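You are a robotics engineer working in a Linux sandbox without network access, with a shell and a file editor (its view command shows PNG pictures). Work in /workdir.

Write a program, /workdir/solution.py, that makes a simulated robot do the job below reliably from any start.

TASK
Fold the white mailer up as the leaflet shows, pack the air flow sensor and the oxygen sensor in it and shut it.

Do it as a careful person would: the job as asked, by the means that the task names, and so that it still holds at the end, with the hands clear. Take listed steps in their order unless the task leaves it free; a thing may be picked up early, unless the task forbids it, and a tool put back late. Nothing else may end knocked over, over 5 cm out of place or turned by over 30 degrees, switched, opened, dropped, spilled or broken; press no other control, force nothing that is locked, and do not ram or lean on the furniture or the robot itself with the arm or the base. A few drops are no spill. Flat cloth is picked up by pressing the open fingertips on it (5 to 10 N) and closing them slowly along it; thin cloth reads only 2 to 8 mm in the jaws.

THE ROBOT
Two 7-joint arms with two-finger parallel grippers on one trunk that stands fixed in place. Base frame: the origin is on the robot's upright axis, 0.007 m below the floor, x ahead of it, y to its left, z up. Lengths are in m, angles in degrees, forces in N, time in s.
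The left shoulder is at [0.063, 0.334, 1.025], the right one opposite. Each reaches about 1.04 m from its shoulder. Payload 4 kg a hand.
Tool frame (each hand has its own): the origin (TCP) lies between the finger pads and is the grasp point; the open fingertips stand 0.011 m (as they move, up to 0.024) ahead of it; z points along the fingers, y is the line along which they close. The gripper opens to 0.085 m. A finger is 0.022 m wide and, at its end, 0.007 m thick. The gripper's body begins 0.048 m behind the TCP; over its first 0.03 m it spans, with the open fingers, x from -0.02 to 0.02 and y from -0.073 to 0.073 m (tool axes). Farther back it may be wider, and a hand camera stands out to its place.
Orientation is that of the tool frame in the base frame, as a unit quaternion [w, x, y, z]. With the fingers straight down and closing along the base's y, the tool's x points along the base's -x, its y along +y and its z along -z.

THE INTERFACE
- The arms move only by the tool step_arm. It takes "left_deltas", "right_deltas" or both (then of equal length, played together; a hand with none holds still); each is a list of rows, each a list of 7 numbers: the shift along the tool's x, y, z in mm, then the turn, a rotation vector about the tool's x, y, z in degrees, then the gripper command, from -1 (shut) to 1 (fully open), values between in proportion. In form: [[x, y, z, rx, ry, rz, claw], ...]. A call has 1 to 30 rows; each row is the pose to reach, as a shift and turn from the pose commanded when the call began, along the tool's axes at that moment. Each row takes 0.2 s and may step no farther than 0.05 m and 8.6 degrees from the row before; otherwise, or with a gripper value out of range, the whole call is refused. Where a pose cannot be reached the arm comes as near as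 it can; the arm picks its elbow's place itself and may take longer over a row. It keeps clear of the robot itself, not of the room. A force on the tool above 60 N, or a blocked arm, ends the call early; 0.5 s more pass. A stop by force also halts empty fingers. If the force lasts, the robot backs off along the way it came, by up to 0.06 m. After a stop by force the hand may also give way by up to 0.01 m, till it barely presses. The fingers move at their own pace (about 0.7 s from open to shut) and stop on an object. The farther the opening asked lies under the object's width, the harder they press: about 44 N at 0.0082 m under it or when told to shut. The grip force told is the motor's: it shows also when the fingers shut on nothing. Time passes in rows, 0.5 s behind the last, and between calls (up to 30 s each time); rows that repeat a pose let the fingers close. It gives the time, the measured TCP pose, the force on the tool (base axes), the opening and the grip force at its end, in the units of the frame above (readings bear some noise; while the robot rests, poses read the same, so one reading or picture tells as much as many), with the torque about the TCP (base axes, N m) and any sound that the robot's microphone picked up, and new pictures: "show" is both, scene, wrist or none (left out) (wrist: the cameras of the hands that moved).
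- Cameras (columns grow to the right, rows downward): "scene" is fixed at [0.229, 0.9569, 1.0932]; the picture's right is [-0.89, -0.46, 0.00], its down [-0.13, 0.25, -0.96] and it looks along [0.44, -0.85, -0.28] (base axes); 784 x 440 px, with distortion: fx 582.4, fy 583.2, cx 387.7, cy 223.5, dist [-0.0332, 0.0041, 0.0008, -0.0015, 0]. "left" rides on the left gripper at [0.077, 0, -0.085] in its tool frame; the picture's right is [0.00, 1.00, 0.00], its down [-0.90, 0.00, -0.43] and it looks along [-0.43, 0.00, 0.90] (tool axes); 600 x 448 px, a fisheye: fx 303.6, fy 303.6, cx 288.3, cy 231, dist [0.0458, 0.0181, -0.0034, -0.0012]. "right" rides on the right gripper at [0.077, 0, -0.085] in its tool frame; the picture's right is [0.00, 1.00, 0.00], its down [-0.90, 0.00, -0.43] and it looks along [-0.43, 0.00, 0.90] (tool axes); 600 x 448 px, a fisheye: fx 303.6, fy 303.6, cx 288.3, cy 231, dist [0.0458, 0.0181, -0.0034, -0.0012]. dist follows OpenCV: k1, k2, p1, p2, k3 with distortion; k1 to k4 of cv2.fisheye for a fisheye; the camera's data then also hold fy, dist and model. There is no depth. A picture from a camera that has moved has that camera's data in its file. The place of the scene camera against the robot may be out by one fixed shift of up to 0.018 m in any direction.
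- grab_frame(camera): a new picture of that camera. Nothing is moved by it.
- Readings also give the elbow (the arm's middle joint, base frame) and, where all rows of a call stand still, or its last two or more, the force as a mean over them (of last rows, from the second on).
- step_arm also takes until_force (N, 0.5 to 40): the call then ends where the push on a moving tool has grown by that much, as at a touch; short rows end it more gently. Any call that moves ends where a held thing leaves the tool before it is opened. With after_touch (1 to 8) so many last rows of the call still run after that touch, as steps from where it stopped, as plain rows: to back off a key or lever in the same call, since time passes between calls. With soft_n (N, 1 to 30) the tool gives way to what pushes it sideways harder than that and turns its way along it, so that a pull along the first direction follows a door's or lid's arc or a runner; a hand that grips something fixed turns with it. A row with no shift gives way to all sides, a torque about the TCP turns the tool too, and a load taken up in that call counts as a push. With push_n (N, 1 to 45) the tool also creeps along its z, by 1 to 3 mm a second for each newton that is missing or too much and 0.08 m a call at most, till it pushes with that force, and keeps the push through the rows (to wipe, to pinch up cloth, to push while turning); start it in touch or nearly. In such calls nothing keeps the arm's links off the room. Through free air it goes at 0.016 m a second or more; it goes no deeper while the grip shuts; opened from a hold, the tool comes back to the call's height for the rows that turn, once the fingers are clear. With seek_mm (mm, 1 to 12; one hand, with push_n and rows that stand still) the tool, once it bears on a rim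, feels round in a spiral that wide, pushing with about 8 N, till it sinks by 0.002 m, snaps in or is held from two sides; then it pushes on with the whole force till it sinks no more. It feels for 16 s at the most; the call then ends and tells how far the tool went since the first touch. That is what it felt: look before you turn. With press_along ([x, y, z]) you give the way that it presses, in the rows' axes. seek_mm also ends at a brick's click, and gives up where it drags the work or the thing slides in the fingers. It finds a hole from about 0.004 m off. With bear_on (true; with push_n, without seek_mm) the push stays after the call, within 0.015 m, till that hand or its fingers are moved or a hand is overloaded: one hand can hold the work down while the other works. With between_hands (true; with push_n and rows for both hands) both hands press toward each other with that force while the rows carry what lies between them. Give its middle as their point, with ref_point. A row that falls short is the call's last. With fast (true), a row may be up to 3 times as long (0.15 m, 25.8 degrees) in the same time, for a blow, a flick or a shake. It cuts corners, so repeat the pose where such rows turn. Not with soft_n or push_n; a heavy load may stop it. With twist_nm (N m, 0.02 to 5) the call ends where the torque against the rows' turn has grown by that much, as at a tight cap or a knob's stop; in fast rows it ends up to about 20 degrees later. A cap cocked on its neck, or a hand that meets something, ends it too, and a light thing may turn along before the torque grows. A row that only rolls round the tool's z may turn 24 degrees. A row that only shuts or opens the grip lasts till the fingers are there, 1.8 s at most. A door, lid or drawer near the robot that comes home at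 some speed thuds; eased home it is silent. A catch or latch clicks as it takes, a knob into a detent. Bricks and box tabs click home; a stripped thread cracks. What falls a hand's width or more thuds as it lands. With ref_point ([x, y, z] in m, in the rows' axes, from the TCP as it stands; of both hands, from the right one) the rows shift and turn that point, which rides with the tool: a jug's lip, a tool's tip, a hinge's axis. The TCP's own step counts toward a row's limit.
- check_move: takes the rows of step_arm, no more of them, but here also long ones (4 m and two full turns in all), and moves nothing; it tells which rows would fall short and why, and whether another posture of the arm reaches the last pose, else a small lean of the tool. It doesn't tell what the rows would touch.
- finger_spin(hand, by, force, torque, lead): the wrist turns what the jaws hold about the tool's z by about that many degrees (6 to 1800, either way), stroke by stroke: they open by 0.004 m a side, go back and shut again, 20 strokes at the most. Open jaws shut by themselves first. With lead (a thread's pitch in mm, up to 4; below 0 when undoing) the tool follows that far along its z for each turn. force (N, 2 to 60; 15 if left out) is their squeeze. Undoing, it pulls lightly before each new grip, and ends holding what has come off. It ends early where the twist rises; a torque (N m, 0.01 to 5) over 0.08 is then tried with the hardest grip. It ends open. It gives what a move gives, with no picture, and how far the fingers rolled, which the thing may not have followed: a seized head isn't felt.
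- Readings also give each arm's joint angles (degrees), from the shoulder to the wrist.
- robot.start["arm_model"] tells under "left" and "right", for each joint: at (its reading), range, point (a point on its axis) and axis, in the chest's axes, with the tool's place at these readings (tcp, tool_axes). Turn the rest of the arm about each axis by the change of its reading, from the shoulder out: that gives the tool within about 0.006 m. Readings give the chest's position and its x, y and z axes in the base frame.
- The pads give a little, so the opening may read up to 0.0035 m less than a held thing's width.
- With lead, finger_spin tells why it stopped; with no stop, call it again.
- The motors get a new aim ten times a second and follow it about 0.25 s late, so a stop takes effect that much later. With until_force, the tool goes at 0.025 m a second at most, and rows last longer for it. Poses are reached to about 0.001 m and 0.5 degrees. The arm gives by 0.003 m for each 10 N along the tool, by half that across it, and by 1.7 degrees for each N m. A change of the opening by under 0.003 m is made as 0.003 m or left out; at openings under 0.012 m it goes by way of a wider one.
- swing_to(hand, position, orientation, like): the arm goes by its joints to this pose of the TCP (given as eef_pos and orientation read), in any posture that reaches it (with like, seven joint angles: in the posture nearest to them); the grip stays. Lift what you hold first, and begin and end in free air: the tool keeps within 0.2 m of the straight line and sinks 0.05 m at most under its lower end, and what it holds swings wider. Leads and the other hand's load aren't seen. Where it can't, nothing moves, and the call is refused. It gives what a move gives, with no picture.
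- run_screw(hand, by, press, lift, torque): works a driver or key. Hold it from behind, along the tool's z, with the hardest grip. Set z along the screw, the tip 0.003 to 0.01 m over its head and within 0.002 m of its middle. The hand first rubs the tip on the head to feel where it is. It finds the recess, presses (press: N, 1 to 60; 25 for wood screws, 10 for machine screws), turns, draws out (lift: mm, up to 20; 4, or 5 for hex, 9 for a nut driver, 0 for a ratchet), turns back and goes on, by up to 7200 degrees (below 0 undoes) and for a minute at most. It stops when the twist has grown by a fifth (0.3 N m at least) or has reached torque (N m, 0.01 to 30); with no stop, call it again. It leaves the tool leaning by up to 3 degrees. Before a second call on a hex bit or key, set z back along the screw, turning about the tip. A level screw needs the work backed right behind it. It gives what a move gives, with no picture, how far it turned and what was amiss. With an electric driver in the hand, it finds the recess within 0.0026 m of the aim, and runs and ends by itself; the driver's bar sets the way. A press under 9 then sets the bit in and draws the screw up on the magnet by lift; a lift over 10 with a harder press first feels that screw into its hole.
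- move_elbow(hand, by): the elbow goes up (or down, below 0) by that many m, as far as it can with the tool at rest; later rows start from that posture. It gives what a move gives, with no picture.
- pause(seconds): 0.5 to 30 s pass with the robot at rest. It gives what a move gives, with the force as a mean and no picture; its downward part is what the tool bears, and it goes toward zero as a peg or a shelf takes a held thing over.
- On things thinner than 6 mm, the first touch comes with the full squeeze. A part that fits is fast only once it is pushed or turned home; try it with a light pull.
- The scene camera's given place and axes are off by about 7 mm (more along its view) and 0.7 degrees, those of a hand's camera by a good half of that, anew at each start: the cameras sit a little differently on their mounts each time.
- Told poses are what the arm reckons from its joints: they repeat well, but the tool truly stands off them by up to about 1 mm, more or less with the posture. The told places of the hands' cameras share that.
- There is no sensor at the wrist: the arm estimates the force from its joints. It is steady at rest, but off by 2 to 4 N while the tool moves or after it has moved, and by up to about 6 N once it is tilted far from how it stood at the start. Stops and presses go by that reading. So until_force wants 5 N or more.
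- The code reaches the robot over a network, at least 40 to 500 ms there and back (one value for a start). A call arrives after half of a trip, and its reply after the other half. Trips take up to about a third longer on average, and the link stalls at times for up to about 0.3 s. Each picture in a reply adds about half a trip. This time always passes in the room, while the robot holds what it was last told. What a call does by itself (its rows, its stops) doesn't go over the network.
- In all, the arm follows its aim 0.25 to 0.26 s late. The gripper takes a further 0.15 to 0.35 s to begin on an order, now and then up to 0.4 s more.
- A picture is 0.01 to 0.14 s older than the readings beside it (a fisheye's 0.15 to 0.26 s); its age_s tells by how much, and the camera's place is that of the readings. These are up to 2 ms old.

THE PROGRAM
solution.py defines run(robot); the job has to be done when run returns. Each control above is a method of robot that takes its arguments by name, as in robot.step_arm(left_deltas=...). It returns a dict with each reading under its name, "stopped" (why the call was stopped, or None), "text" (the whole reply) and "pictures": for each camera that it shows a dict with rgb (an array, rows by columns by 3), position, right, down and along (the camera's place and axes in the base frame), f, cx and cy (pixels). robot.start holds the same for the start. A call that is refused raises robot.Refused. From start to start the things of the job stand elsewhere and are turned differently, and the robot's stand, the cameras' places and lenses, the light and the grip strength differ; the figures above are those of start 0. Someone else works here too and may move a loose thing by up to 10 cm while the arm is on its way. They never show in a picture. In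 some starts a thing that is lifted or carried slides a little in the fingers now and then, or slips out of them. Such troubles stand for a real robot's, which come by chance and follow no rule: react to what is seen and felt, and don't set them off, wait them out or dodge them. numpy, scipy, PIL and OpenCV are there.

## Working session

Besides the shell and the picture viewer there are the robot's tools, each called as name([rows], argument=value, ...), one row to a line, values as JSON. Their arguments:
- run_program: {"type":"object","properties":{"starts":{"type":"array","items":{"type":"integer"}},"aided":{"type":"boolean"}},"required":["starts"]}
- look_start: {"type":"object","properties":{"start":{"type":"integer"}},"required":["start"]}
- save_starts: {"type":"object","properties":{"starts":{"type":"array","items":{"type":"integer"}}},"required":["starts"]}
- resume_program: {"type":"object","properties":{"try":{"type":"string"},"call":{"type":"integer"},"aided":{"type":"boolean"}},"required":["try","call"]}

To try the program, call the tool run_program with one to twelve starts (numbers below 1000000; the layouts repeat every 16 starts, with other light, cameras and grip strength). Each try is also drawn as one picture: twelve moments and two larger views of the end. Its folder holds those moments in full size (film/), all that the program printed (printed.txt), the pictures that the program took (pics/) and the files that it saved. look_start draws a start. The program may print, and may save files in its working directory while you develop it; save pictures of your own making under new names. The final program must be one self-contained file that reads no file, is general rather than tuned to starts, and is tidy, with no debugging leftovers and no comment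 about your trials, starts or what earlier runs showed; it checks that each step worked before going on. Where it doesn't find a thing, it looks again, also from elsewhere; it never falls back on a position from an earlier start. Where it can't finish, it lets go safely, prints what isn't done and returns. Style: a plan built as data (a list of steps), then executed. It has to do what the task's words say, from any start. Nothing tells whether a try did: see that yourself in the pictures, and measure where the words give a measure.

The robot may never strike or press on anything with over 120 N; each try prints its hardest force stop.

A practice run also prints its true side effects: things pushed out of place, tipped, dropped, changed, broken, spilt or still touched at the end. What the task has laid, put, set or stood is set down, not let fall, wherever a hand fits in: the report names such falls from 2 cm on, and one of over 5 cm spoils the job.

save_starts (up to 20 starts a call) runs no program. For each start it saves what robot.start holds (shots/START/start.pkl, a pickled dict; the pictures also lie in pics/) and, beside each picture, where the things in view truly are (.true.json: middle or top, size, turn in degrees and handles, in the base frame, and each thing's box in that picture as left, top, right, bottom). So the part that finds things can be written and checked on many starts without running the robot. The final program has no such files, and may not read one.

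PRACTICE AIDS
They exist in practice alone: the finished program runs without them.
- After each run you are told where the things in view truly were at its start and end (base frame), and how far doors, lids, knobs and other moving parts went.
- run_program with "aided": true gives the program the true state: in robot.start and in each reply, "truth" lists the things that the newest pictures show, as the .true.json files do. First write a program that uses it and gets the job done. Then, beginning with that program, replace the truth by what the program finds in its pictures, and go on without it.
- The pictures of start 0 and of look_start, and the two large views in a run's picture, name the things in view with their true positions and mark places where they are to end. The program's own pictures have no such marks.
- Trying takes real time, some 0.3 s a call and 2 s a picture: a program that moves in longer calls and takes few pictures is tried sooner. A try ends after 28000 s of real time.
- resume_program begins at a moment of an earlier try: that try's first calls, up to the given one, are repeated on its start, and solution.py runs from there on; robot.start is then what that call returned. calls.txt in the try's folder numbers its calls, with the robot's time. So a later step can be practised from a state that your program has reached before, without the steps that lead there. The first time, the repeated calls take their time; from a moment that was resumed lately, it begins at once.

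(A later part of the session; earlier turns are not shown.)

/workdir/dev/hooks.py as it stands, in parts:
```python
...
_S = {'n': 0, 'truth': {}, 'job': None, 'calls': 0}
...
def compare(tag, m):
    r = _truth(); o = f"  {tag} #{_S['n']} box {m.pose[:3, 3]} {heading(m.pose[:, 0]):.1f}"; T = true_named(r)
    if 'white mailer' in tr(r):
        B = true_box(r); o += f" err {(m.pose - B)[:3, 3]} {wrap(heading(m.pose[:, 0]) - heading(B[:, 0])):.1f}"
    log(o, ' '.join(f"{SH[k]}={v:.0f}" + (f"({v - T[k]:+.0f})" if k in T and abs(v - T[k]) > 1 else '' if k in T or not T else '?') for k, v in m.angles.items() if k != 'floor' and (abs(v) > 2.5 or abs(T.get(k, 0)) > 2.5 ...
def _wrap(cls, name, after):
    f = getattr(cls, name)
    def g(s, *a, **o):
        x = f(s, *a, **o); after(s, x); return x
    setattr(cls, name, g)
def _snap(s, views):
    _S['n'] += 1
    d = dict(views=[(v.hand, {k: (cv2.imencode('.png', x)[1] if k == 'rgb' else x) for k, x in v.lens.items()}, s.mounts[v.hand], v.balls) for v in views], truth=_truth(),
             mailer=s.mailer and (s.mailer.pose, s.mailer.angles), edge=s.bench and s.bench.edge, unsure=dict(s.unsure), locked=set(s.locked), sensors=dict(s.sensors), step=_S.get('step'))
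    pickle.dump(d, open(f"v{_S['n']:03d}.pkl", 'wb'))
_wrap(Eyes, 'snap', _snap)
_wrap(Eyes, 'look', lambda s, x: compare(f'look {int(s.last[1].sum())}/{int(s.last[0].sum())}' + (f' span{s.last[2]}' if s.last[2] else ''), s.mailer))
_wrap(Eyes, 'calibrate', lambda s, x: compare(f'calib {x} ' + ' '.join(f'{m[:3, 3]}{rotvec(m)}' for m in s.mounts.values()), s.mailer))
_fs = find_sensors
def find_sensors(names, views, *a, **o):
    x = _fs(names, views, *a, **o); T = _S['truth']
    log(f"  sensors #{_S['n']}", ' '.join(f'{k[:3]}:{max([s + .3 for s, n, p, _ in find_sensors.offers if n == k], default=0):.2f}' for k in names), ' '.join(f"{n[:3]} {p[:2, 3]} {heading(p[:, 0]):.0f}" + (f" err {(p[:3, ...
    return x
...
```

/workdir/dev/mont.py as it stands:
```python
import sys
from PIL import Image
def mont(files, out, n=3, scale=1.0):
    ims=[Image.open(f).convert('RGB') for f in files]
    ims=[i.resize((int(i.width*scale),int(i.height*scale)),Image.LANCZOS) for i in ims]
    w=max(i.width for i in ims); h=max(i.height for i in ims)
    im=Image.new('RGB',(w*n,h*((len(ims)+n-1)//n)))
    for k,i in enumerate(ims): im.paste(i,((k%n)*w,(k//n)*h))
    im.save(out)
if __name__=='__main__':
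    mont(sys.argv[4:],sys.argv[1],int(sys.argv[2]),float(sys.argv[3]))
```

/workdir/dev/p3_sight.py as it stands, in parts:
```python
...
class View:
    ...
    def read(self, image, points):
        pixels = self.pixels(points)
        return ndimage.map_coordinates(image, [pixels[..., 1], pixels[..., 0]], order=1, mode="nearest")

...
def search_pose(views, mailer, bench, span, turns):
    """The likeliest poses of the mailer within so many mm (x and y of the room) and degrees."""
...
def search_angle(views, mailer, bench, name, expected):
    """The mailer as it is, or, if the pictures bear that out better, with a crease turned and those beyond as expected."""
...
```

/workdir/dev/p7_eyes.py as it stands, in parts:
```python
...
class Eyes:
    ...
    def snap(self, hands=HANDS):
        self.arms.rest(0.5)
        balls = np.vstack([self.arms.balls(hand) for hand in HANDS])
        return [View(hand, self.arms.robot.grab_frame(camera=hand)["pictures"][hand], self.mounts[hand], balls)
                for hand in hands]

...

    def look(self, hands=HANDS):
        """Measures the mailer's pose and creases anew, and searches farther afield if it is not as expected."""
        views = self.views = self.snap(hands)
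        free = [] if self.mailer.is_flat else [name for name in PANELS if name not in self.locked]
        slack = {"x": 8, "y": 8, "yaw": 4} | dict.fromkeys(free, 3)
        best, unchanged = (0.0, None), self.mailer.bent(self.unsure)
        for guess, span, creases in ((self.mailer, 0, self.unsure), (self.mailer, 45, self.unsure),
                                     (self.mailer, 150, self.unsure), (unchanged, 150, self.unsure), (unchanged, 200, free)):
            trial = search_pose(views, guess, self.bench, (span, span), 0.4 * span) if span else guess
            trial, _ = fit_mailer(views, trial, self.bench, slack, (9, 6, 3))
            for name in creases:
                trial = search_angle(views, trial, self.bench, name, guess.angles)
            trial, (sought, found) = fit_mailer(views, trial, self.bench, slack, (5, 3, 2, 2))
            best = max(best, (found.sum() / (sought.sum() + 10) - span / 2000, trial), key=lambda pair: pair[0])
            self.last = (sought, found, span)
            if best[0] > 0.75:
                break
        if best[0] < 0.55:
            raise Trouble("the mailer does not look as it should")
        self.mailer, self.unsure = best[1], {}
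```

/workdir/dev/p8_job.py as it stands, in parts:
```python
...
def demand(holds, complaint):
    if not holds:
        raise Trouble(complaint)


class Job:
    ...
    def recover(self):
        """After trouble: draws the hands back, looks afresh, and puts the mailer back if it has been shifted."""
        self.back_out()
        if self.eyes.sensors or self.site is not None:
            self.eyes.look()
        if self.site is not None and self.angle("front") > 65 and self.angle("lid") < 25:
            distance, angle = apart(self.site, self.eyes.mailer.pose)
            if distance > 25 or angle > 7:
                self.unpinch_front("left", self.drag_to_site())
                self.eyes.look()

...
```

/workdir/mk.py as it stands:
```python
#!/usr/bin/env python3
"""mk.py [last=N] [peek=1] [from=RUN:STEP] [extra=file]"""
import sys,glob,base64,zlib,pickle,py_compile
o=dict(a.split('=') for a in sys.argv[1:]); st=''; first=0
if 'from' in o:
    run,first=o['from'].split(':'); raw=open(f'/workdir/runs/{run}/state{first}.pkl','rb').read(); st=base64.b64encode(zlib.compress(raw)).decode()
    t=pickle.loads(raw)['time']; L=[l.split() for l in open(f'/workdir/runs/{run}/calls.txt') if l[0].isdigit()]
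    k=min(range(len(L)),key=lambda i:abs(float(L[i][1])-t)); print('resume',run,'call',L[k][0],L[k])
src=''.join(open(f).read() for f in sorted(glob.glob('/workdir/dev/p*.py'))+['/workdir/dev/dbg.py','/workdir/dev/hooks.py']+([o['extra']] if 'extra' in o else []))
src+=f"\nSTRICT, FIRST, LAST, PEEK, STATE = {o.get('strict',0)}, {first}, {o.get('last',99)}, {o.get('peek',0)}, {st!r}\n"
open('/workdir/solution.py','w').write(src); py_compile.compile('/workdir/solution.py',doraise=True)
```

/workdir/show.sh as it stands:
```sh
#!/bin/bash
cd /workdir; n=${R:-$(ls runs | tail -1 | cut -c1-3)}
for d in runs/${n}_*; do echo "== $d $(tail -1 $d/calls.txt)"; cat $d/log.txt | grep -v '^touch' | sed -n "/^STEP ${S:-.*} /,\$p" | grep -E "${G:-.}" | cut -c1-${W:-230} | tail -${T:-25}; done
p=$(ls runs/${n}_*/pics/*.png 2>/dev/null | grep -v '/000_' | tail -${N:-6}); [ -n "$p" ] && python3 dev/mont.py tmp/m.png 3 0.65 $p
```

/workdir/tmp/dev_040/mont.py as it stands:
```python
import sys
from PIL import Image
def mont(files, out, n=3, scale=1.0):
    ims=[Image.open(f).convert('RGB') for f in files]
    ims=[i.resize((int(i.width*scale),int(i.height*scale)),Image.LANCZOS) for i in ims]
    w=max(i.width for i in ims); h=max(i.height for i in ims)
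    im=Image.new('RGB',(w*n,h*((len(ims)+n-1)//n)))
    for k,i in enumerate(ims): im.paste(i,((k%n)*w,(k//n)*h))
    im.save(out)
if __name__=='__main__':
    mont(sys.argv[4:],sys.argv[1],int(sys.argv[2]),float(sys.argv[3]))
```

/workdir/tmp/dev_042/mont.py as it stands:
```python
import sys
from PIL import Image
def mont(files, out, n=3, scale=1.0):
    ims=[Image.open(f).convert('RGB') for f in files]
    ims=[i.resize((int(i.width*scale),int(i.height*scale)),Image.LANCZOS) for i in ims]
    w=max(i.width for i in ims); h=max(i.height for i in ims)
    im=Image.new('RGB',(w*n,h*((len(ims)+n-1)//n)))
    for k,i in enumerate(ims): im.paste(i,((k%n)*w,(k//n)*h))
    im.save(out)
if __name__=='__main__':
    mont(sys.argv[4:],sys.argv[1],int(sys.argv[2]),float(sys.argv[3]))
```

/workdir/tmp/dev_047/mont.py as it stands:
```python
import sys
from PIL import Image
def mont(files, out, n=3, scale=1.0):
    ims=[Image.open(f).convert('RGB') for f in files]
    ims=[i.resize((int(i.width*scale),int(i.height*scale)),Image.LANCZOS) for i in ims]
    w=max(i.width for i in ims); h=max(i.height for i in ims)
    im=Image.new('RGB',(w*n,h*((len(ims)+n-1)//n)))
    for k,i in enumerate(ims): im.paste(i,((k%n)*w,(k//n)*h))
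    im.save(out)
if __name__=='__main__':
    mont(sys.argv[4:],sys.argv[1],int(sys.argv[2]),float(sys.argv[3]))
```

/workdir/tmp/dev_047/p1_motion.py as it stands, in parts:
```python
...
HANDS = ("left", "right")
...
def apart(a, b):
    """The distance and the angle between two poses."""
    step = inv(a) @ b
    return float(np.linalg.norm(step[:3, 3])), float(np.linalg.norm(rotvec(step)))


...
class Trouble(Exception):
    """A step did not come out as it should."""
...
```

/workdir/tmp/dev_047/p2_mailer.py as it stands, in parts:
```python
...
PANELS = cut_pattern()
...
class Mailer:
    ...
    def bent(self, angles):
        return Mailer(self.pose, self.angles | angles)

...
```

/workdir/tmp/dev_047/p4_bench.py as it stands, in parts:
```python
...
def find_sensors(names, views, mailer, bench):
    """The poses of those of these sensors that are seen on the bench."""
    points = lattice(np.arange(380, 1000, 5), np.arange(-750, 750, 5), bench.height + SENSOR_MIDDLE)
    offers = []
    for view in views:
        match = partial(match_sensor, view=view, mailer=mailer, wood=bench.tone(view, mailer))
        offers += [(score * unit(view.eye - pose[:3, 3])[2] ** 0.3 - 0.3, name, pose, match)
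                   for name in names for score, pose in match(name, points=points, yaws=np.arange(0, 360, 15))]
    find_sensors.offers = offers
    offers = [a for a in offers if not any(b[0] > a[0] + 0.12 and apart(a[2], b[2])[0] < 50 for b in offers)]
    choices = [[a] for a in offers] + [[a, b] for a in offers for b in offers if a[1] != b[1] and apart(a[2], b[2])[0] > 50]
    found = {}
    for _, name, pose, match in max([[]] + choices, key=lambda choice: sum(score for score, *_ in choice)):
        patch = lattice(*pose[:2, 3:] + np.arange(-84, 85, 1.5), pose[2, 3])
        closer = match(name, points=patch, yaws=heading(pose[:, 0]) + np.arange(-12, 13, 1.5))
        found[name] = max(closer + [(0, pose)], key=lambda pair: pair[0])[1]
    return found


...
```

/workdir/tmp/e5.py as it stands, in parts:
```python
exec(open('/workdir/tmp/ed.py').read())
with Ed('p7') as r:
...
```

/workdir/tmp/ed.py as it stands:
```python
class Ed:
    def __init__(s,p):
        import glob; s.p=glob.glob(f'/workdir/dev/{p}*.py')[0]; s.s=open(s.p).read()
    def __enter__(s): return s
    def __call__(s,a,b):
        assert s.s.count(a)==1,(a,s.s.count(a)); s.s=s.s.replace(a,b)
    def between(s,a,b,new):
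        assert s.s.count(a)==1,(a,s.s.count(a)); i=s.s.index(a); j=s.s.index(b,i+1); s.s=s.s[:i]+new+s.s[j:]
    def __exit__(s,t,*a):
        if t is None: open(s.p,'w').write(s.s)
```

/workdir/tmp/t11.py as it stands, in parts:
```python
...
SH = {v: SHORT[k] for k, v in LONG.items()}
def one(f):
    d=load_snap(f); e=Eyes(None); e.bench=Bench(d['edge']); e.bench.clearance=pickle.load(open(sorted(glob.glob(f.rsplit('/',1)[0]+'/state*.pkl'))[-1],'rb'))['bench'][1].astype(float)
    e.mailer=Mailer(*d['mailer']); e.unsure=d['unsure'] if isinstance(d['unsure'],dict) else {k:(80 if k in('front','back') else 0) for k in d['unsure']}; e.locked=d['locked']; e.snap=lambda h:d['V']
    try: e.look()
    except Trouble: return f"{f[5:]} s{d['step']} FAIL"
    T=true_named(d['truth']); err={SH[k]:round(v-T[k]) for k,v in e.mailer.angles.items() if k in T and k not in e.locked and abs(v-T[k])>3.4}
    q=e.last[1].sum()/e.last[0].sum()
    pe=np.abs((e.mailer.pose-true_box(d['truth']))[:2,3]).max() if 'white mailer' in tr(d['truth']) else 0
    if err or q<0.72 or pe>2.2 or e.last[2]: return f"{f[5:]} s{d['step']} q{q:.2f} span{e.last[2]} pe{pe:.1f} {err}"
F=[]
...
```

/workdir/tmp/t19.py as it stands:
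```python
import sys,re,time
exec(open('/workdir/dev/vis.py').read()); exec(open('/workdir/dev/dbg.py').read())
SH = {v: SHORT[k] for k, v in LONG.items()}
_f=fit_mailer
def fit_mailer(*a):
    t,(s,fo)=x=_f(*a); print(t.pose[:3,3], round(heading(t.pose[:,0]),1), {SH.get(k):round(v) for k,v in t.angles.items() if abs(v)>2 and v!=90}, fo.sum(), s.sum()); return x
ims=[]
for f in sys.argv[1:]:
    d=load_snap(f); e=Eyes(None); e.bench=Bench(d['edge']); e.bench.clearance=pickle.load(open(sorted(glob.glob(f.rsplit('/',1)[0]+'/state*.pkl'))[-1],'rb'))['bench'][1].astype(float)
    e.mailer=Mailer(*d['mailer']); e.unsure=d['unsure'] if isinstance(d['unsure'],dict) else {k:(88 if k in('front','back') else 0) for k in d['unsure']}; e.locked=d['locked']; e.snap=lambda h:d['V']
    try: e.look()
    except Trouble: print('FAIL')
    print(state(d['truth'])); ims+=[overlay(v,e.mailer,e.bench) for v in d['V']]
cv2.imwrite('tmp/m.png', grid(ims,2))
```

```bash
cd /workdir; T=40 W=260 ./show.sh
```

```text
== runs/049_start39 317 602.1 s grab_frame
STEP 13 roll the left side over its ears t=341.4
  peek drawn #1 t=351.6 L[ 0.1 -0.7  9.9] R[-0.1  1.  -0.5] box [548.8   3.9 749.7] -91.0 t0 F=93 B=88 eLF=89 eRF=88 eLB=98 eRB=84 lid=1 wR=-1
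  look 367/397 #2 box [549.5   2.4 749.4] -91.4 err [ 0.2 -0.5 -0.3] -0.2 F=92 B=88 eLF=89(+1) eLB=91 eRF=90 eRB=90(+1)
  look 543/583 #3 box [549.9   2.4 749.4] -91.2 err [ 0.8 -0.4 -0.5] -0.0 F=79? B=78? eLF=90(+1) eLB=92 eRF=90(+2) eRB=87(+3)
  peek drawn #4 t=388.6 L[-0.5  0.2 11.9] R[-1.   1.8  0.9] box [549.1   2.7 749.7] -91.2 t0 F=87 B=87 eLF=87 eRF=88 eLB=93 eRB=84 lid=1 wR=-1
  look 366/401 #5 box [550.3   1.6 749.4] -91.6 err [ 0.4 -0.8 -0.3] -0.1 F=87 B=88 eLF=87(+2) eLB=91 eRF=92(+2) eRB=90
  look 322/435 span200 #6 box [550.8   3.  749.4] -92.0 err [ 0.5 -0.2 -0.7] -0.3 F=87 B=88 tuck=3? eLF=90(+4) eLB=91? Lo=38(+1) Lt=5(-3) Li=9(+2) eRF=94(+4) eRB=90 Rt=3(+3)
    step_arm 447.2 heard: click
  look 415/480 #7 box [549.7   2.8 749.4] -91.4 err [-0.2 -0.4 -0.6] 0.1 F=90? B=90? lid=-3? tuck=3? eLF=90 eLB=90 Lo=90 Lt=90(-2) Li=90(+3) eRF=91(+3) eRB=88(+4) Rt=3(+2)
STEP 14 roll the right side over its ears t=465.9
  peek TROUBLE the mailer does not look as it should #9 t=490.3 L[ 0.2 -0.2  1.9] R[-1.9 -1.1 -1.2] box [549.9   2.7 749.8] -91.3 t0 F=88 B=88 eLF=90 eRF=88 eLB=90 Lo=90 Lt=92 Li=88 Ro=38 Rt=6 Ri=6
  look 428/487 #10 box [549.8   2.9 749.4] -91.2 err [-0.2 -0.4 -0.4] 0.2 F=90? B=90? eLF=90 eLB=90 Lo=90 Lt=90 Li=90(+2) eRF=91(+3) eRB=88(+3) Ro=16(-2) Rt=4(+3) Ri=3(+2)
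  peek TROUBLE the mailer does not look as it should #12 t=528.0 L[0.8 0.8 2.2] R[-0.1 -3.2 -2.7] box [550.6   3.7 751. ] -91.1 t1 F=88 B=88 eLF=90 eRF=88 eLB=90 Lo=90 Lt=91 Li=90 Ro=38 Rt=5 Ri=4
  look 437/487 #13 box [549.6   3.3 749.4] -91.0 err [-0.5 -0.7 -0.4] 0.3 F=90? B=90? eLF=90 eLB=90 Lo=90 Lt=90 Li=90 eRF=91(+3) eRB=88(+4) Ro=19
  peek TROUBLE the mailer does not look as it should #15 t=566.1 L[-0.6 -0.9  0.7] R[-1.3 -0.1 -2.9] box [550.5   3.5 750.9] -91.1 t1 F=88 B=88 eLF=90 eRF=88 eLB=90 Lo=90 Lt=90 Li=91 Ro=38 Rt=5 Ri=4
  look 432/490 #16 box [549.7   3.3 749.4] -91.0 err [-0.4 -0.7 -0.4] 0.3 F=90? B=90? eLF=90 eLB=90 Lo=90 Lt=90(+1) Li=90 eRF=91(+3) eRB=88(+4) Ro=17(-2) Rt=4(+2) Ri=3(+2)
  peek TROUBLE the mailer does not look as it should #18 t=602.0 L[-0.1  1.   0.4] R[-2.1 -1.9 -3.8] box [550.7   3.9 750.3] -90.9 t0 F=88 B=89 eLF=90 eRF=88 eLB=90 Lo=90 Lt=89 Li=92 Ro=38 Rt=5 Ri=4
FAILED
```

```bash
cd /workdir; python3 tmp/t19.py runs/049_start39/v006.pkl runs/049_start39/v008.pkl | cut -c1-200
```

```text
[550.8   3.1 749.4] -91.9 {'F': 87, 'B': 88, 'tuck': 2, 'eLF': 88, 'eLB': 91, 'Lo': 38, 'Lt': 6, 'Li': 8, 'eRF': 93, 'eRB': 90, 'Rt': 3} 330.0 441.0
[550.8   3.  749.4] -92.0 {'F': 87, 'B': 88, 'tuck': 3, 'eLF': 90, 'eLB': 91, 'Lo': 38, 'Lt': 5, 'Li': 9, 'eRF': 94, 'eRB': 90, 'Rt': 3, 'wR': -2} 325.0 435.0
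[550.8   3.1 749.4] -91.9 {'F': 87, 'B': 88, 'tuck': 2, 'eLF': 88, 'eLB': 91, 'Lo': 38, 'Lt': 6, 'Li': 8, 'eRF': 93, 'eRB': 90, 'Rt': 3} 330.0 441.0
[550.8   3.  749.4] -92.0 {'F': 87, 'B': 88, 'tuck': 3, 'eLF': 90, 'eLB': 91, 'Lo': 38, 'Lt': 5, 'Li': 9, 'eRF': 94, 'eRB': 90, 'Rt': 3, 'wR': -2} 325.0 435.0
[550.8   3.1 749.4] -91.9 {'F': 87, 'B': 88, 'tuck': 2, 'eLF': 88, 'eLB': 91, 'Lo': 38, 'Lt': 6, 'Li': 8, 'eRF': 93, 'eRB': 90, 'Rt': 3} 330.0 441.0
[550.8   3.  749.4] -92.0 {'F': 87, 'B': 88, 'tuck': 3, 'eLF': 90, 'eLB': 91, 'Lo': 38, 'Lt': 5, 'Li': 9, 'eRF': 94, 'eRB': 90, 'Rt': 3, 'wR': -2} 325.0 435.0
[550.8   3.2 749.4] -92.0 {'F': 87, 'B': 88, 'tuck': 2, 'eLF': 88, 'eLB': 91, 'Lo': 2, 'Li': 2, 'eRF': 92, 'eRB': 90, 'Rt': 3} 297.0 426.0
[550.8   3.1 749.4] -92.0 {'F': 87, 'B': 88, 'tuck': 2, 'eLF': 90, 'eLB': 91, 'Lo': 36, 'Lt': 4, 'eRF': 93, 'eRB': 90, 'Rt': 3, 'wR': -2} 328.0 426.0
[550.8   3.2 749.4] -92.0 {'F': 87, 'B': 88, 'tuck': 2, 'eLF': 88, 'eLB': 91, 'Lo': 2, 'Li': 2, 'eRF': 92, 'eRB': 90, 'Rt': 3} 297.0 426.0
[550.8   3.1 749.4] -92.0 {'F': 87, 'B': 88, 'tuck': 2, 'eLF': 94, 'eLB': 91, 'Lo': 36, 'Lt': 4, 'eRB': 90, 'Rt': 3, 'wR': -3} 322.0 435.0
box [550.3   3.2 750. ] -91.7 t0 F=87 B=87 eLF=85 eRF=90 eRB=90 Lo=37 Lt=8 Li=7 Ro=1 wR=-1
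[549.5   0.9 749.4] -91.3 {'lid': -2, 'tuck': 5, 'wL': -2, 'eRF': 93, 'eRB': 90, 'Ro': 39, 'Rt': 5, 'Ri': 7, 'wR': -4} 208.0 380.0
[549.3   0.7 749.4] -91.4 {'lid': -2, 'tuck': 5, 'eRF': 93, 'eRB': 90, 'Ro': 39, 'Rt': 3, 'Ri': 9, 'wR': -6} 203.0 378.0
[549.5   0.9 749.4] -91.3 {'lid': -2, 'tuck': 5, 'wL': -2, 'eRF': 93, 'eRB': 90, 'Ro': 39, 'Rt': 5, 'Ri': 7, 'wR': -4} 208.0 380.0
[549.3   0.7 749.4] -91.4 {'lid': -2, 'tuck': 5, 'eRF': 93, 'eRB': 90, 'Ro': 39, 'Rt': 3, 'Ri': 9, 'wR': -6} 203.0 378.0
[549.5   0.9 749.4] -91.3 {'lid': -2, 'tuck': 5, 'wL': -2, 'eRF': 93, 'eRB': 90, 'Ro': 39, 'Rt': 5, 'Ri': 7, 'wR': -4} 208.0 380.0
[549.3   0.7 749.4] -91.4 {'lid': -2, 'tuck': 5, 'eRF': 93, 'eRB': 90, 'Ro': 39, 'Rt': 3, 'Ri': 9, 'wR': -6} 203.0 378.0
[549.6   0.9 749.4] -91.3 {'lid': -2, 'tuck': 4, 'wL': -2, 'eRF': 93, 'eRB': 89, 'Rt': 3, 'Ri': -2, 'wR': -4} 161.0 363.0
[549.3   0.7 749.4] -91.4 {'lid': -2, 'tuck': 5, 'eRF': 93, 'eRB': 90, 'Ro': 37, 'Rt': 17, 'Ri': -2, 'wR': -6} 198.0 372.0
[549.6   0.9 749.4] -91.3 {'lid': -2, 'tuck': 4, 'wL': -2, 'eRF': 93, 'eRB': 89, 'Rt': 3, 'Ri': -2, 'wR': -4} 161.0 363.0
[549.3   0.7 749.4] -91.4 {'lid': -2, 'tuck': 4, 'wL': -3, 'eRF': 109, 'eRB': 33, 'Ro': 38, 'Rt': 17, 'Ri': -3, 'wR': -4} 190.0 347.0
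FAIL
box [549.9   2.7 749.9] -91.3 t0 F=88 B=88 eLF=90 eRF=88 eLB=90 Lo=90 Lt=92 Li=88 Ro=37 Rt=8 Ri=7
```

View /workdir/tmp/m.png

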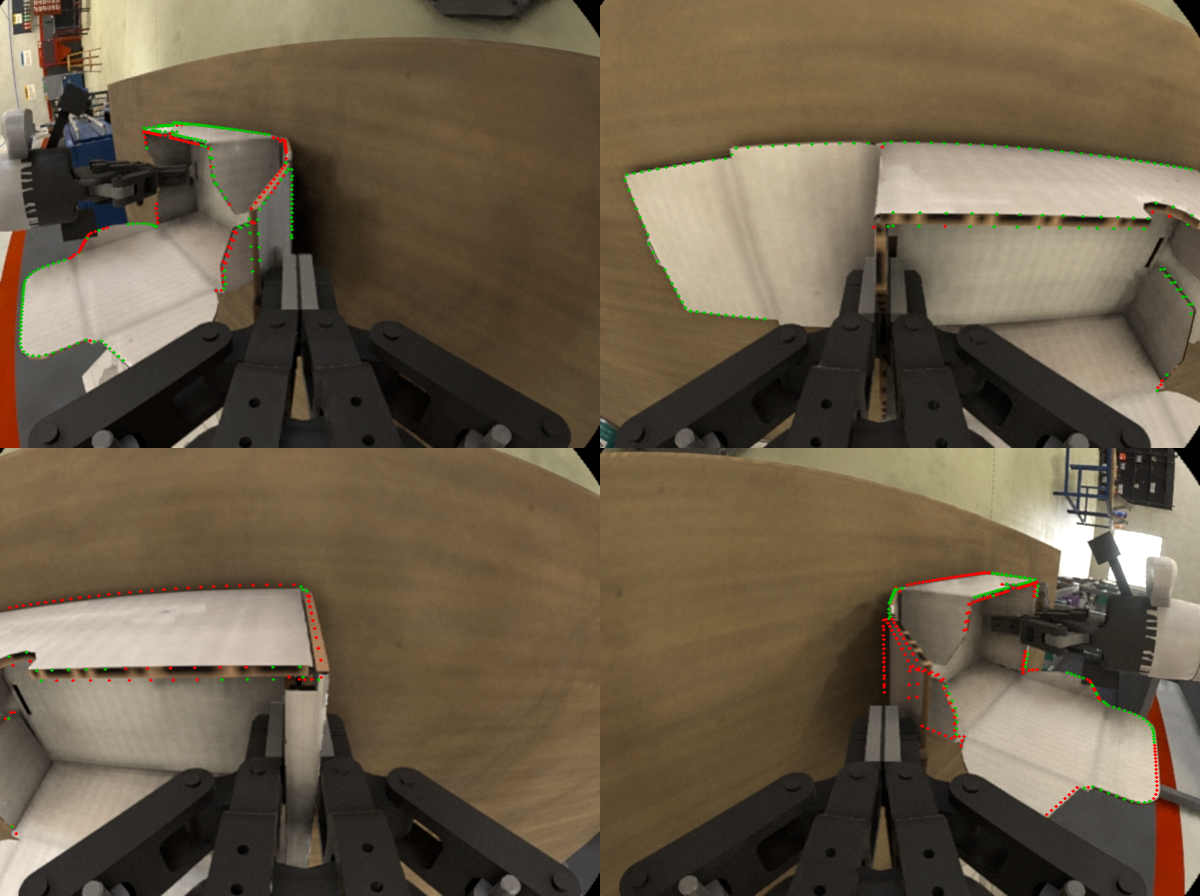

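```bash
cd /workdir; cat > tmp/e6.py <<'E'
exec(open('/workdir/tmp/ed.py').read())
with Ed('p7') as r:
    i=r.s.index('    def look(self')
    r.s=r.s[:i]+'''    def measure(self, views, guess, span, creases):
        """The mailer within so many mm of a guess, with these creases sought anew, and how well it fits the views."""
        free = [] if guess.is_flat else [name for name in PANELS if name not in self.locked]
        slack = {"x": 8, "y": 8, "yaw": 4} | dict.fromkeys(free, 3)
        trial = search_pose(views, guess, self.bench, (span, span), 0.4 * span) if span else guess
        trial, _ = fit_mailer(views, trial, self.bench, slack, (9, 6, 3))
        for name in creases:
            trial = search_angle(views, trial, self.bench, name, guess.angles) if name in free else trial
        trial, (sought, found) = fit_mailer(views, trial, self.bench, slack, (5, 3, 2, 2))
        return trial, found.sum() / (sought.sum() + 10) - span / 2000

    def look(self, hands=HANDS):
        """Measures the mailer's pose and creases anew, and searches farther afield if it is not as expected."""
        self.views = self.snap(hands)
        best, quality, unchanged = None, 0.0, self.mailer.bent(self.unsure)
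        for search in ((self.mailer, 0, self.unsure), (self.mailer, 45, self.unsure), (self.mailer, 150, self.unsure),
                       (unchanged, 150, self.unsure), (unchanged, 200, PANELS)):
            best, quality = max((best, quality), self.measure(self.views, *search), key=lambda pair: pair[1])
            if quality > 0.75:
                break
        if quality < 0.5:
            raise Trouble("the mailer does not look as it should")
        self.mailer, self.unsure = best, {}

    def glance(self):
        """The creases as the hands see them while at work; they are too near to measure the pose by."""
        seen, quality = self.measure(self.snap(), self.mailer, 0, self.unsure)
        distance, angle = apart(seen.pose, self.mailer.pose)
        if quality < 0.3 or distance > 7 or angle > 4:
            raise Trouble("the mailer has shifted in the fingers")
        return seen.angles
'''
with Ed('p8') as r:
    r('''        self.eyes.look()
        demand(self.angle(f"{hand} outer") > 22, f"the {hand} side does not come up")
        demand(min(self.angle("front"), self.angle("back")) > 83, "the ears slipped in the fingers")
''','''        seen = self.eyes.glance()
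        demand(seen[f"{hand} outer"] > 22, f"the {hand} side does not come up")
        demand(min(seen["front"], seen["back"]) > 82, "the ears slipped in the fingers")
''')
with Ed('hooks') as r:
    r('''_wrap(Eyes, 'look', lambda s, x: compare(f'look {int(s.last[1].sum())}/{int(s.last[0].sum())}' + (f' span{s.last[2]}' if s.last[2] else ''), s.mailer))
''','''_wrap(Eyes, 'measure', lambda s, x: _S['q'].append(x))
_wrap(Eyes, 'look', lambda s, x: compare('look ' + '/'.join(f'{q:.2f}' for _, q in _S['q']), s.mailer))
_wrap(Eyes, 'glance', lambda s, x: compare(f"glance {_S['q'][0][1]:.2f}", _S['q'][0][0]))
''')
    r('''    _S['n'] += 1
''','''    _S['n'] += 1; _S['q'] = []
''')
    r(''' ' '.join(f'{k[:3]}:{max([s + .3 for s, n, p, _ in find_sensors.offers if n == k], default=0):.2f}' for k in names),''','')
with Ed('p4') as r:
    r('''    find_sensors.offers = offers
''','')
E
python3 tmp/e6.py; sed -i 's/^    q=e.last.*/    q=max(Q)/; s/or e.last\[2\]:/or len(Q)>1:/; s/span{e.last\[2\]}/n{len(Q)}/; s/^def one(f):/_m=Eyes.measure\ndef _mm(*a):\n    x=_m(*a); Q.append(x[1]); return x\nEyes.measure=_mm; Q=[]\ndef one(f):\n    Q.clear()/' tmp/t11.py; ./mk.py from=047_start30:13 last=14 peek=1
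```

```text
resume 047_start30 call 205 ['205', '429.6', 's', 'pause']
```

resume_program(try="047_start30", call=205, aided=true)

```text
start 30: the program ran to its end; ended at 933 s after 277 calls; force stops 0; side effects: none; picture: runs/050_start30/film.png
truly, at the start (base frame, m): white mailer middle [0.642, -0.181, 0.734], turned 31.0 degrees; air flow sensor middle [0.74, -0.378, 0.742], turned 105.0 degrees; white mailer inside top [0.64, -0.177, 0.736], turned 31.0 degrees; oxygen sensor middle [0.703, 0.193, 0.744], turned -160.0 degrees; white mailer tuck flap middle [0.52, 0.02, 0.734], turned to -0.0 degrees (shut 90.0, open 0.0); white mailer lid middle [0.559, -0.045, 0.734], turned to -0.0 degrees (shut 90.0, open 0.0); white mailer left lid wing middle [0.479, -0.093, 0.734], turned to 0.0 degrees (shut 90.0, open 0.0); white mailer right lid wing middle [0.638, 0.004, 0.734], turned to 0.0 degrees (shut 90.0, open 0.0); white mailer back wall middle [0.6, -0.112, 0.734], turned to -0.0 degrees (shut 90.0, open 0.0); white mailer left back ear middle [0.514, -0.167, 0.734], turned to 0.0 degrees (shut 90.0, open 0.0); white mailer right back ear middle [0.688, -0.06, 0.734], turned to 0.0 degrees (shut 90.0, open 0.0)
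truly, at the end (base frame, m): white mailer middle [0.565, 0.016, 0.734], turned -93.0 degrees; air flow sensor middle [0.677, -0.438, 0.742], turned 106.0 degrees; white mailer inside top [0.569, 0.016, 0.736], turned -93.0 degrees; oxygen sensor middle [0.69, 0.386, 0.744], turned -131.0 degrees; white mailer left lid wing middle [0.643, 0.105, 0.84], turned to 1.2 degrees (shut 90.0, open 0.0); white mailer right lid wing middle [0.633, -0.081, 0.84], turned to 0.4 degrees (shut 90.0, open 0.0); white mailer left inner wall middle [0.575, 0.192, 0.734], turned to 0.2 degrees (shut 90.0, open 0.0); white mailer right inner wall middle [0.556, -0.16, 0.735], turned to 0.2 degrees (shut 90.0, open 0.0); white mailer left wall top middle [0.573, 0.161, 0.734], turned to -0.2 degrees (shut 90.0, open 0.0); white mailer left front ear middle [0.535, 0.105, 0.765], turned to 71.0 degrees (shut 90.0, open 0.0); white mailer right wall top middle [0.558, -0.128, 0.735], turned to -0.1 degrees (shut 90.0, open 0.0); white mailer left back ear middle [0.605, 0.095, 0.766], turned to 87.4 degrees (shut 90.0, open 0.0); white mailer left outer wall middle [0.571, 0.129, 0.734], turned to 0.1 degrees (shut 90.0, open 0.0); white mailer right back ear middle [0.596, -0.068, 0.766], turned to 84.5 degrees (shut 90.0, open 0.0); white mailer right outer wall middle [0.559, -0.096, 0.735], turned to 0.6 degrees (shut 90.0, open 0.0); white mailer right front ear middle [0.527, -0.063, 0.765], turned to 87.6 degrees (shut 90.0, open 0.0)
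truly, parts that move: white mailer tuck flap turns from 90 (shut) to 0 (open) degrees: -0 at the start, -0 to 0.8 on the way, 0.7 at the end; white mailer lid turns from 90 (shut) to 0 (open) degrees: -0 at the start, -0 to 10.5 on the way, 0.5 at the end; white mailer left lid wing turns from 90 (shut) to 0 (open) degrees: 0 at the start, 0 to 1.5 on the way, 1.2 at the end; white mailer right lid wing turns from 90 (shut) to 0 (open) degrees: 0 at the start, -0.2 to 12.7 on the way, 0.4 at the end; white mailer back wall turns from 90 (shut) to 0 (open) degrees: -0 at the start, -0 to 89.9 on the way, 89.2 at the end; white mailer left back ear turns from 90 (shut) to 0 (open) degrees: 0 at the start, -1.7 to 148.8 on the way, 87.4 at the end; white mailer right back ear turns from 90 (shut) to 0 (open) degrees: 0 at the start, -1.4 to 143.4 on the way, 84.5 at the end; white mailer left front ear turns from 90 (shut) to 0 (open) degrees: -0 at the start, -2.1 to 148.1 on the way, 71 at the end
Trouble in the step 'roll the left side over its ears': the front and back wall do not come upright
Trouble in the step 'roll the left side over its ears': the front and back wall do not come upright
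Trouble in the step 'roll the left side over its ears': the front and back wall do not come upright
Trouble in the step 'roll the left side over its ears': the front and back wall do not come upright
```

```bash
cd /workdir; T=40 W=260 ./show.sh; grep 'STEP 13' -A22 runs/047_start30/log.txt | cut -c1-200
```

```text
== runs/050_start30 482 932.7 s grab_frame
  look 0.91 #17 box [559.1   6.  733.8] -90.5 err [ 0.5  0.6 -0.2] -0.3 F=80? B=79? tuck=3? eLF=74 eLB=86(-2) Li=3(+3) eRF=88 eRB=84
  peek drawn #18 t=593.8 L[-1.2 -2.2  3.8] R[0.1 0.  0.7] box [558.6   5.3 734.2] -90.2 t0 B=88 eLF=75 eRF=88 eLB=91 eRB=84 Ro=1 wL=2
  look 0.90 #19 box [560.9   7.8 733.8] -91.0 err [ 0.6  0.9 -0.4] -0.3 F=80 B=88 eLF=75 eLB=87 Li=3? eRF=89(-1) eRB=91
  look 0.89 #20 box [560.7   7.5 733.8] -91.0 err [ 0.6  0.5 -0.2] -0.3 F=80? B=79? tuck=4? eLF=75 eLB=86(-1) Li=3(+3) eRF=88 eRB=85
  peek drawn #21 t=623.0 L[-1.3 -1.   4.1] R[ 0.   0.1 -0.1] box [560.3   6.8 734.1] -90.7 t0 B=88 eLF=75 eRF=88 eLB=93 eRB=84 Ro=1 wL=1
  look 0.88 #22 box [561.3   8.9 733.8] -91.0 err [ 0.7  1.  -0.4] -0.3 F=80 B=89 eLF=75 eLB=88 Lo=-3? Li=4? eRF=90 eRB=91(+1)
  look 0.90 #23 box [561.    8.5 733.8] -91.0 err [ 0.4  0.5 -0.2] -0.4 F=80? B=79? tuck=4? eLF=75 eLB=86 Li=4(+3) eRF=88 eRB=85
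  peek drawn #24 t=651.6 L[-0.5 -2.6  4.4] R[0.2 0.9 0.5] box [560.6   7.7 734.1] -90.6 t0 B=88 eLF=76 eRF=88 eLB=94 eRB=84 Ro=1 wL=1
  look 0.88 #25 box [561.8   9.7 733.8] -91.3 err [ 0.6  0.7 -0.4] -0.3 F=80 B=89 eLF=75 eLB=88 Lo=-3? Li=4? eRF=91(+1) eRB=91(+1)
  look 0.90 #26 box [561.4   9.4 733.8] -91.2 err [ 0.4  0.4 -0.2] -0.5 F=80? B=79? tuck=3? eLF=75 eLB=86(-1) Li=4(+3) eRF=88 eRB=85
  peek TROUBLE the front and back wall do not come upright #27 t=671.9 L[-0.5 -1.2 -2.2] R[-0.2  1.5 -1. ] box [561.   9. 734.] -90.8 t0 eLF=76 eRF=88 eLB=87 eRB=84 Ro=1 wL=1
  look 0.90 #28 box [561.4   9.4 733.8] -91.3 err [ 0.4  0.4 -0.2] -0.5 F=80? B=79? tuck=3? eLF=75 eLB=86 Li=4(+3) eRF=88 eRB=85
  peek drawn #29 t=694.9 L[ 0.9 -1.5  4.5] R[0.5 1.  0.1] box [561.    8.8 734.1] -90.8 t0 B=90 eLF=74 eRF=88 eLB=96 eRB=84 Ro=1 wL=1
  look 0.90 #30 box [562.8  10.9 733.8] -91.8 err [ 0.6  0.7 -0.3] -0.3 F=85 B=90 eLF=74 eLB=87 Li=5? eRF=92(+2) eRB=92(+2) Rt=3(+3)
  look 0.90 #31 box [562.4  10.7 733.8] -91.8 err [ 0.4  0.7 -0.2] -0.3 F=80? B=79? tuck=3? eLF=73 eLB=86(-1) Li=4(+4) eRF=88 eRB=85
  peek drawn #32 t=725.1 L[-0.7 -0.3  4.3] R[-0.4  0.   0.8] box [562.1  10.2 734. ] -91.5 t0 B=86 eLF=73 eRF=88 eLB=88 eRB=84 Ro=1 wL=1
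  look 0.89 #33 box [563.2  11.  733.8] -92.2 err [ 0.6  0.8 -0.3] -0.3 F=80 B=87 eLF=73 eLB=87 Li=4? eRF=89(-1) eRB=92(+2)
  look 0.89 #34 box [562.9  10.8 733.8] -92.1 err [ 0.3  0.8 -0.2] -0.3 F=80? B=79? tuck=3? eLF=72(-1) eLB=85(-2) Li=4(+3) eRF=88 eRB=85
  peek drawn #35 t=754.5 L[-2.2 -3.   3.2] R[-0.5  0.6 -0.1] box [562.5  10.1 734.1] -91.7 t0 B=89 eLF=73 eRF=88 eLB=94 eRB=84 Ro=1 wL=1
  look 0.89 #36 box [563.5  12.1 733.8] -92.1 err [ 0.7  0.7 -0.4] -0.4 F=80 B=89 eLF=73 eLB=87 Lo=-3? Li=5? eRF=89(-1) eRB=92(+2) Rt=3(+3)
  look 0.90 #37 box [563.2  11.9 733.8] -92.1 err [ 0.5  0.6 -0.2] -0.4 F=80? B=79? tuck=3? eLF=72 eLB=86(-1) Li=4(+3) eRF=88 eRB=85
  peek drawn #38 t=784.4 L[-1.2 -0.9  3.7] R[-0.8  0.  -0.5] box [562.9  11.4 734. ] -91.6 t0 B=87 eLF=74 eRF=88 eLB=92 eRB=84 Ro=1 wL=1
  look 0.90 #39 box [564.   12.4 733.8] -92.4 err [ 0.7  1.2 -0.3] -0.4 F=80 B=88 eLF=73 eLB=88 Li=4? eRF=86(-4) eRB=91(+1) Rt=3(+3)
  look 0.89 #40 box [563.7  12.  733.8] -92.3 err [ 0.5  0.7 -0.2] -0.2 F=80? B=79? tuck=4? eLF=72(-1) eLB=86(-1) Li=3(+3) eRF=88 eRB=85
  peek TROUBLE the front and back wall do not come upright #41 t=804.5 L[ 0.4 -1.  -4.5] R[-1.9  2.5 -0.8] box [563.1  11.3 734.1] -92.1 t0 eLF=74 eRF=88 eLB=87 eRB=84 Ro=1 wL=1
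  look 0.89 #42 box [563.7  12.1 733.8] -92.3 err [ 0.5  0.8 -0.2] -0.2 F=80? B=79? tuck=4? eLF=73 eLB=86(-1) Li=3(+3) eRF=88 eRB=84
  peek drawn #43 t=823.1 L[-0.2 -0.8  3.8] R[1.9 0.4 0. ] box [563.3  11.5 734.1] -92.1 t0 B=88 eLF=70 eRF=88 eLB=92 eRB=84 wL=1
  look 0.88 #44 box [564.1  13.6 733.8] -92.4 err [ 0.8  0.6 -0.4] -0.3 F=80 B=89 eLF=70 eLB=87 Li=4? eRF=89(-1) eRB=91
  look 0.90 #45 box [563.6  13.3 733.8] -92.4 err [ 0.5  0.3 -0.3] -0.3 F=80? B=79? tuck=4? eLF=69 eLB=86(-2) Li=3(+3) eRF=88 eRB=85
  peek drawn #46 t=852.5 L[-1.  -2.8  4. ] R[ 0.5 -0.5 -0.3] box [563.2  12.9 734.2] -92.1 t0 B=88 eLF=70 eRF=88 eLB=93 eRB=84 wL=1
  look 0.90 #47 box [565.5  15.1 733.8] -92.9 err [ 0.7  1.1 -0.4] -0.3 F=80 B=89 eLF=69 eLB=88 Lo=-3? Li=4? eRF=87(-3) eRB=93(+3)
  look 0.89 #48 box [565.1  14.7 733.8] -93.0 err [ 0.3  0.7 -0.3] -0.3 F=80? B=79? tuck=4? eLF=69(-1) eLB=86(-1) Li=3(+3) eRF=87 eRB=84
  peek drawn #49 t=882.8 L[ 1.1 -0.2  4.9] R[-0.6  0.5  1.1] box [564.9  14.1 734. ] -92.7 t0 B=86 eLF=70 eRF=88 eLB=89 eRB=84 wL=1
  look 0.88 #50 box [566.   16.2 733.8] -93.2 err [ 0.7  0.9 -0.4] -0.3 F=80 B=87 eLF=70 eLB=87 Lo=-3? Li=5? eRF=90 eRB=92(+1)
  look 0.88 #51 box [565.6  15.8 733.8] -93.1 err [ 0.5  0.8 -0.2] -0.3 F=79? B=79? tuck=4? eLF=69 eLB=86(-1) Li=4(+3) eRF=89(+1) eRB=85
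  peek drawn #52 t=912.1 L[ 0.2 -2.5  5.2] R[-0.1 -0.5  0.3] box [565.4  15.2 734.1] -92.8 t0 B=89 eLF=71 eRF=88 eLB=96 eRB=84 wL=1
  look 0.89 #53 box [566.2  17.1 733.8] -93.4 err [ 0.8  1.1 -0.4] -0.4 F=80 B=90 eLF=71 eLB=87 Lo=-3? Li=5? eRF=89(-1) eRB=91(+1)
  look 0.89 #54 box [565.7  16.8 733.8] -93.4 err [ 0.2  0.8 -0.2] -0.4 F=80? B=79? tuck=4? eLF=71 eLB=86(-1) Li=4(+4) eRF=88 eRB=85
  peek TROUBLE the front and back wall do not come upright #55 t=932.1 L[ 0.7 -0.5 -1.7] R[-1.3  2.  -0.4] box [565.4  16.  734.1] -93.0 t0 eLF=71 eRF=88 eLB=87 eRB=84 wL=1
FAILED
STEP 13 roll the left side over its ears t=429.6
  peek drawn #26 t=440.4 L[ 0.2 -2.1  3.9] R[ 0.4 -0.4  0.4] box [557.4   0.8 734.1] -89.8 t0 B=88 eLF=82 eRF=88 eLB=91 eRB=84 lid=1
  look 390/428 #27 box [558.    2.6 733.8] -90.1 err [ 0.5  1.  -0.3] -0.4 F=77 B=88 eLF=82 eLB=87 Lo=-3? Li=3? eRF=89(-2) eRB=90
  look 574/632 #28 box [557.7   2.3 733.8] -90.1 err [ 0.3  0.6 -0.1] -0.4 F=78? B=79? tuck=4? eLF=81 eLB=86(-1) Li=3(+3) eRF=88 eRB=85
  peek drawn #28 t=467.1 L[-2.  -1.4  3.3] R[ 0.3 -0.3 -0.3] box [557.5   1.7 734.1] -89.7 t0 B=89 eLF=82 eRF=88 eLB=96 eRB=84 lid=1
  look 385/427 #29 box [558.2   4.  733.8] -90.2 err [ 0.6  0.9 -0.4] -0.3 F=80 B=90 eLF=81 eLB=87 Lo=-3? Li=4? eRF=89(-1) eRB=90
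  look 581/636 #30 box [557.9   3.5 733.8] -90.2 err [ 0.3  0.5 -0.2] -0.4 F=80? B=79? tuck=4? eLF=80(-1) eLB=86(-2) Li=3(+3) eRF=88 eRB=85
  peek drawn #30 t=495.1 L[-0.8  0.8  4.8] R[1.  0.4 1. ] box [557.6   2.9 734. ] -89.8 t0 B=87 eLF=78 eRF=88 eLB=90 eRB=84 Ro=1 lid=1 wL=1
  look 397/430 #31 box [558.4   4.5 733.8] -90.2 err [ 0.7  0.7 -0.4] -0.3 F=80 B=87 eLF=78 eLB=87 eRF=89(-2) eRB=90
  look 586/636 #32 box [558.2   4.1 733.8] -90.2 err [ 0.2  0.4 -0.2] -0.2 F=80? B=79? tuck=3? eLF=78 eLB=86(-2) eRF=88 eRB=85
  peek drawn #32 t=523.1 L[-3.  -0.4  6. ] R[ 1.2  0.8 -0.6] box [558.    3.8 734. ] -90.0 t0 B=87 eLF=79 eRF=88 eLB=91 eRB=84 Ro=1 lid=1 wL=1
  look 390/428 #33 box [559.    4.8 733.8] -90.5 err [ 0.8  0.7 -0.3] -0.3 F=80 B=87 eLF=78(-1) eLB=87 Li=3? eRF=89(-2) eRB=90
  look 580/639 #34 box [558.6   4.3 733.8] -90.5 err [ 0.2  0.3 -0.2] -0.2 F=80? B=79? tuck=4? eLF=77(-2) eLB=85(-2) eRF=88 eRB=85
  peek TROUBLE the front and back wall do not come upright #35 t=542.7 L[ 0.7 -0.6 -1.4] R[ 1.3  1.5 -0.1] box [558.4   4.  734.1] -90.2 t0 eLF=79 eRF=88 eLB=87 eRB=84 Ro=1 wL=1
  look 578/643 #36 box [558.6   4.4 733.8] -90.5 err [ 0.2  0.4 -0.2] -0.3 F=80? B=79? tuck=4? eLF=77(-1) eLB=85(-2) eRF=88 eRB=84
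  peek drawn #36 t=563.5 L[-1.9 -2.1  2.9] R[ 0.7 -0.6  1.5] box [558.4   4.1 734.1] -90.2 t0 B=89 eLF=76 eRF=88 eLB=93 eRB=84 Ro=1 lid=1 wL=1
  look 383/423 #37 box [559.7   6.2 733.8] -90.8 err [ 0.7  0.8 -0.3] -0.4 F=86 B=90 eLF=76 eLB=88 Li=3? eRF=90 eRB=91
  peek bent #37 t=584.2 L[ 0.3  0.1 -2.6] R[-0.4 -0.9  0.6] box [558.1   5.3 734.1] -89.9 t0 F=86 B=89 eLF=148 eRF=90 eLB=87 eRB=90 Ro=1 wL=1
  look 258/291 #38 box [559.1   6.7 733.8] -90.9 err [ 0.2  1.2 -0.3] -0.5 F=87 B=89 eLF=88 eLB=87 Lo=-3? Li=4? eRF=91 eRB=91(+1)
    step_arm 641.5 heard: click
  look 453/529 #39 box [557.2   6.3 733.8] -90.4 err [-1.6  0.1 -0.2] 0.2 F=90? B=90? lid=-3? tuck=3? eLF=90 eLB=90 Lo=90 Lt=90(+4) Li=90(-4) wL=-3(-2) eRF=90(+2) eRB=85
STEP 14 roll the right side over its ears t=660.9
    step_arm 720.6 heard: click
```

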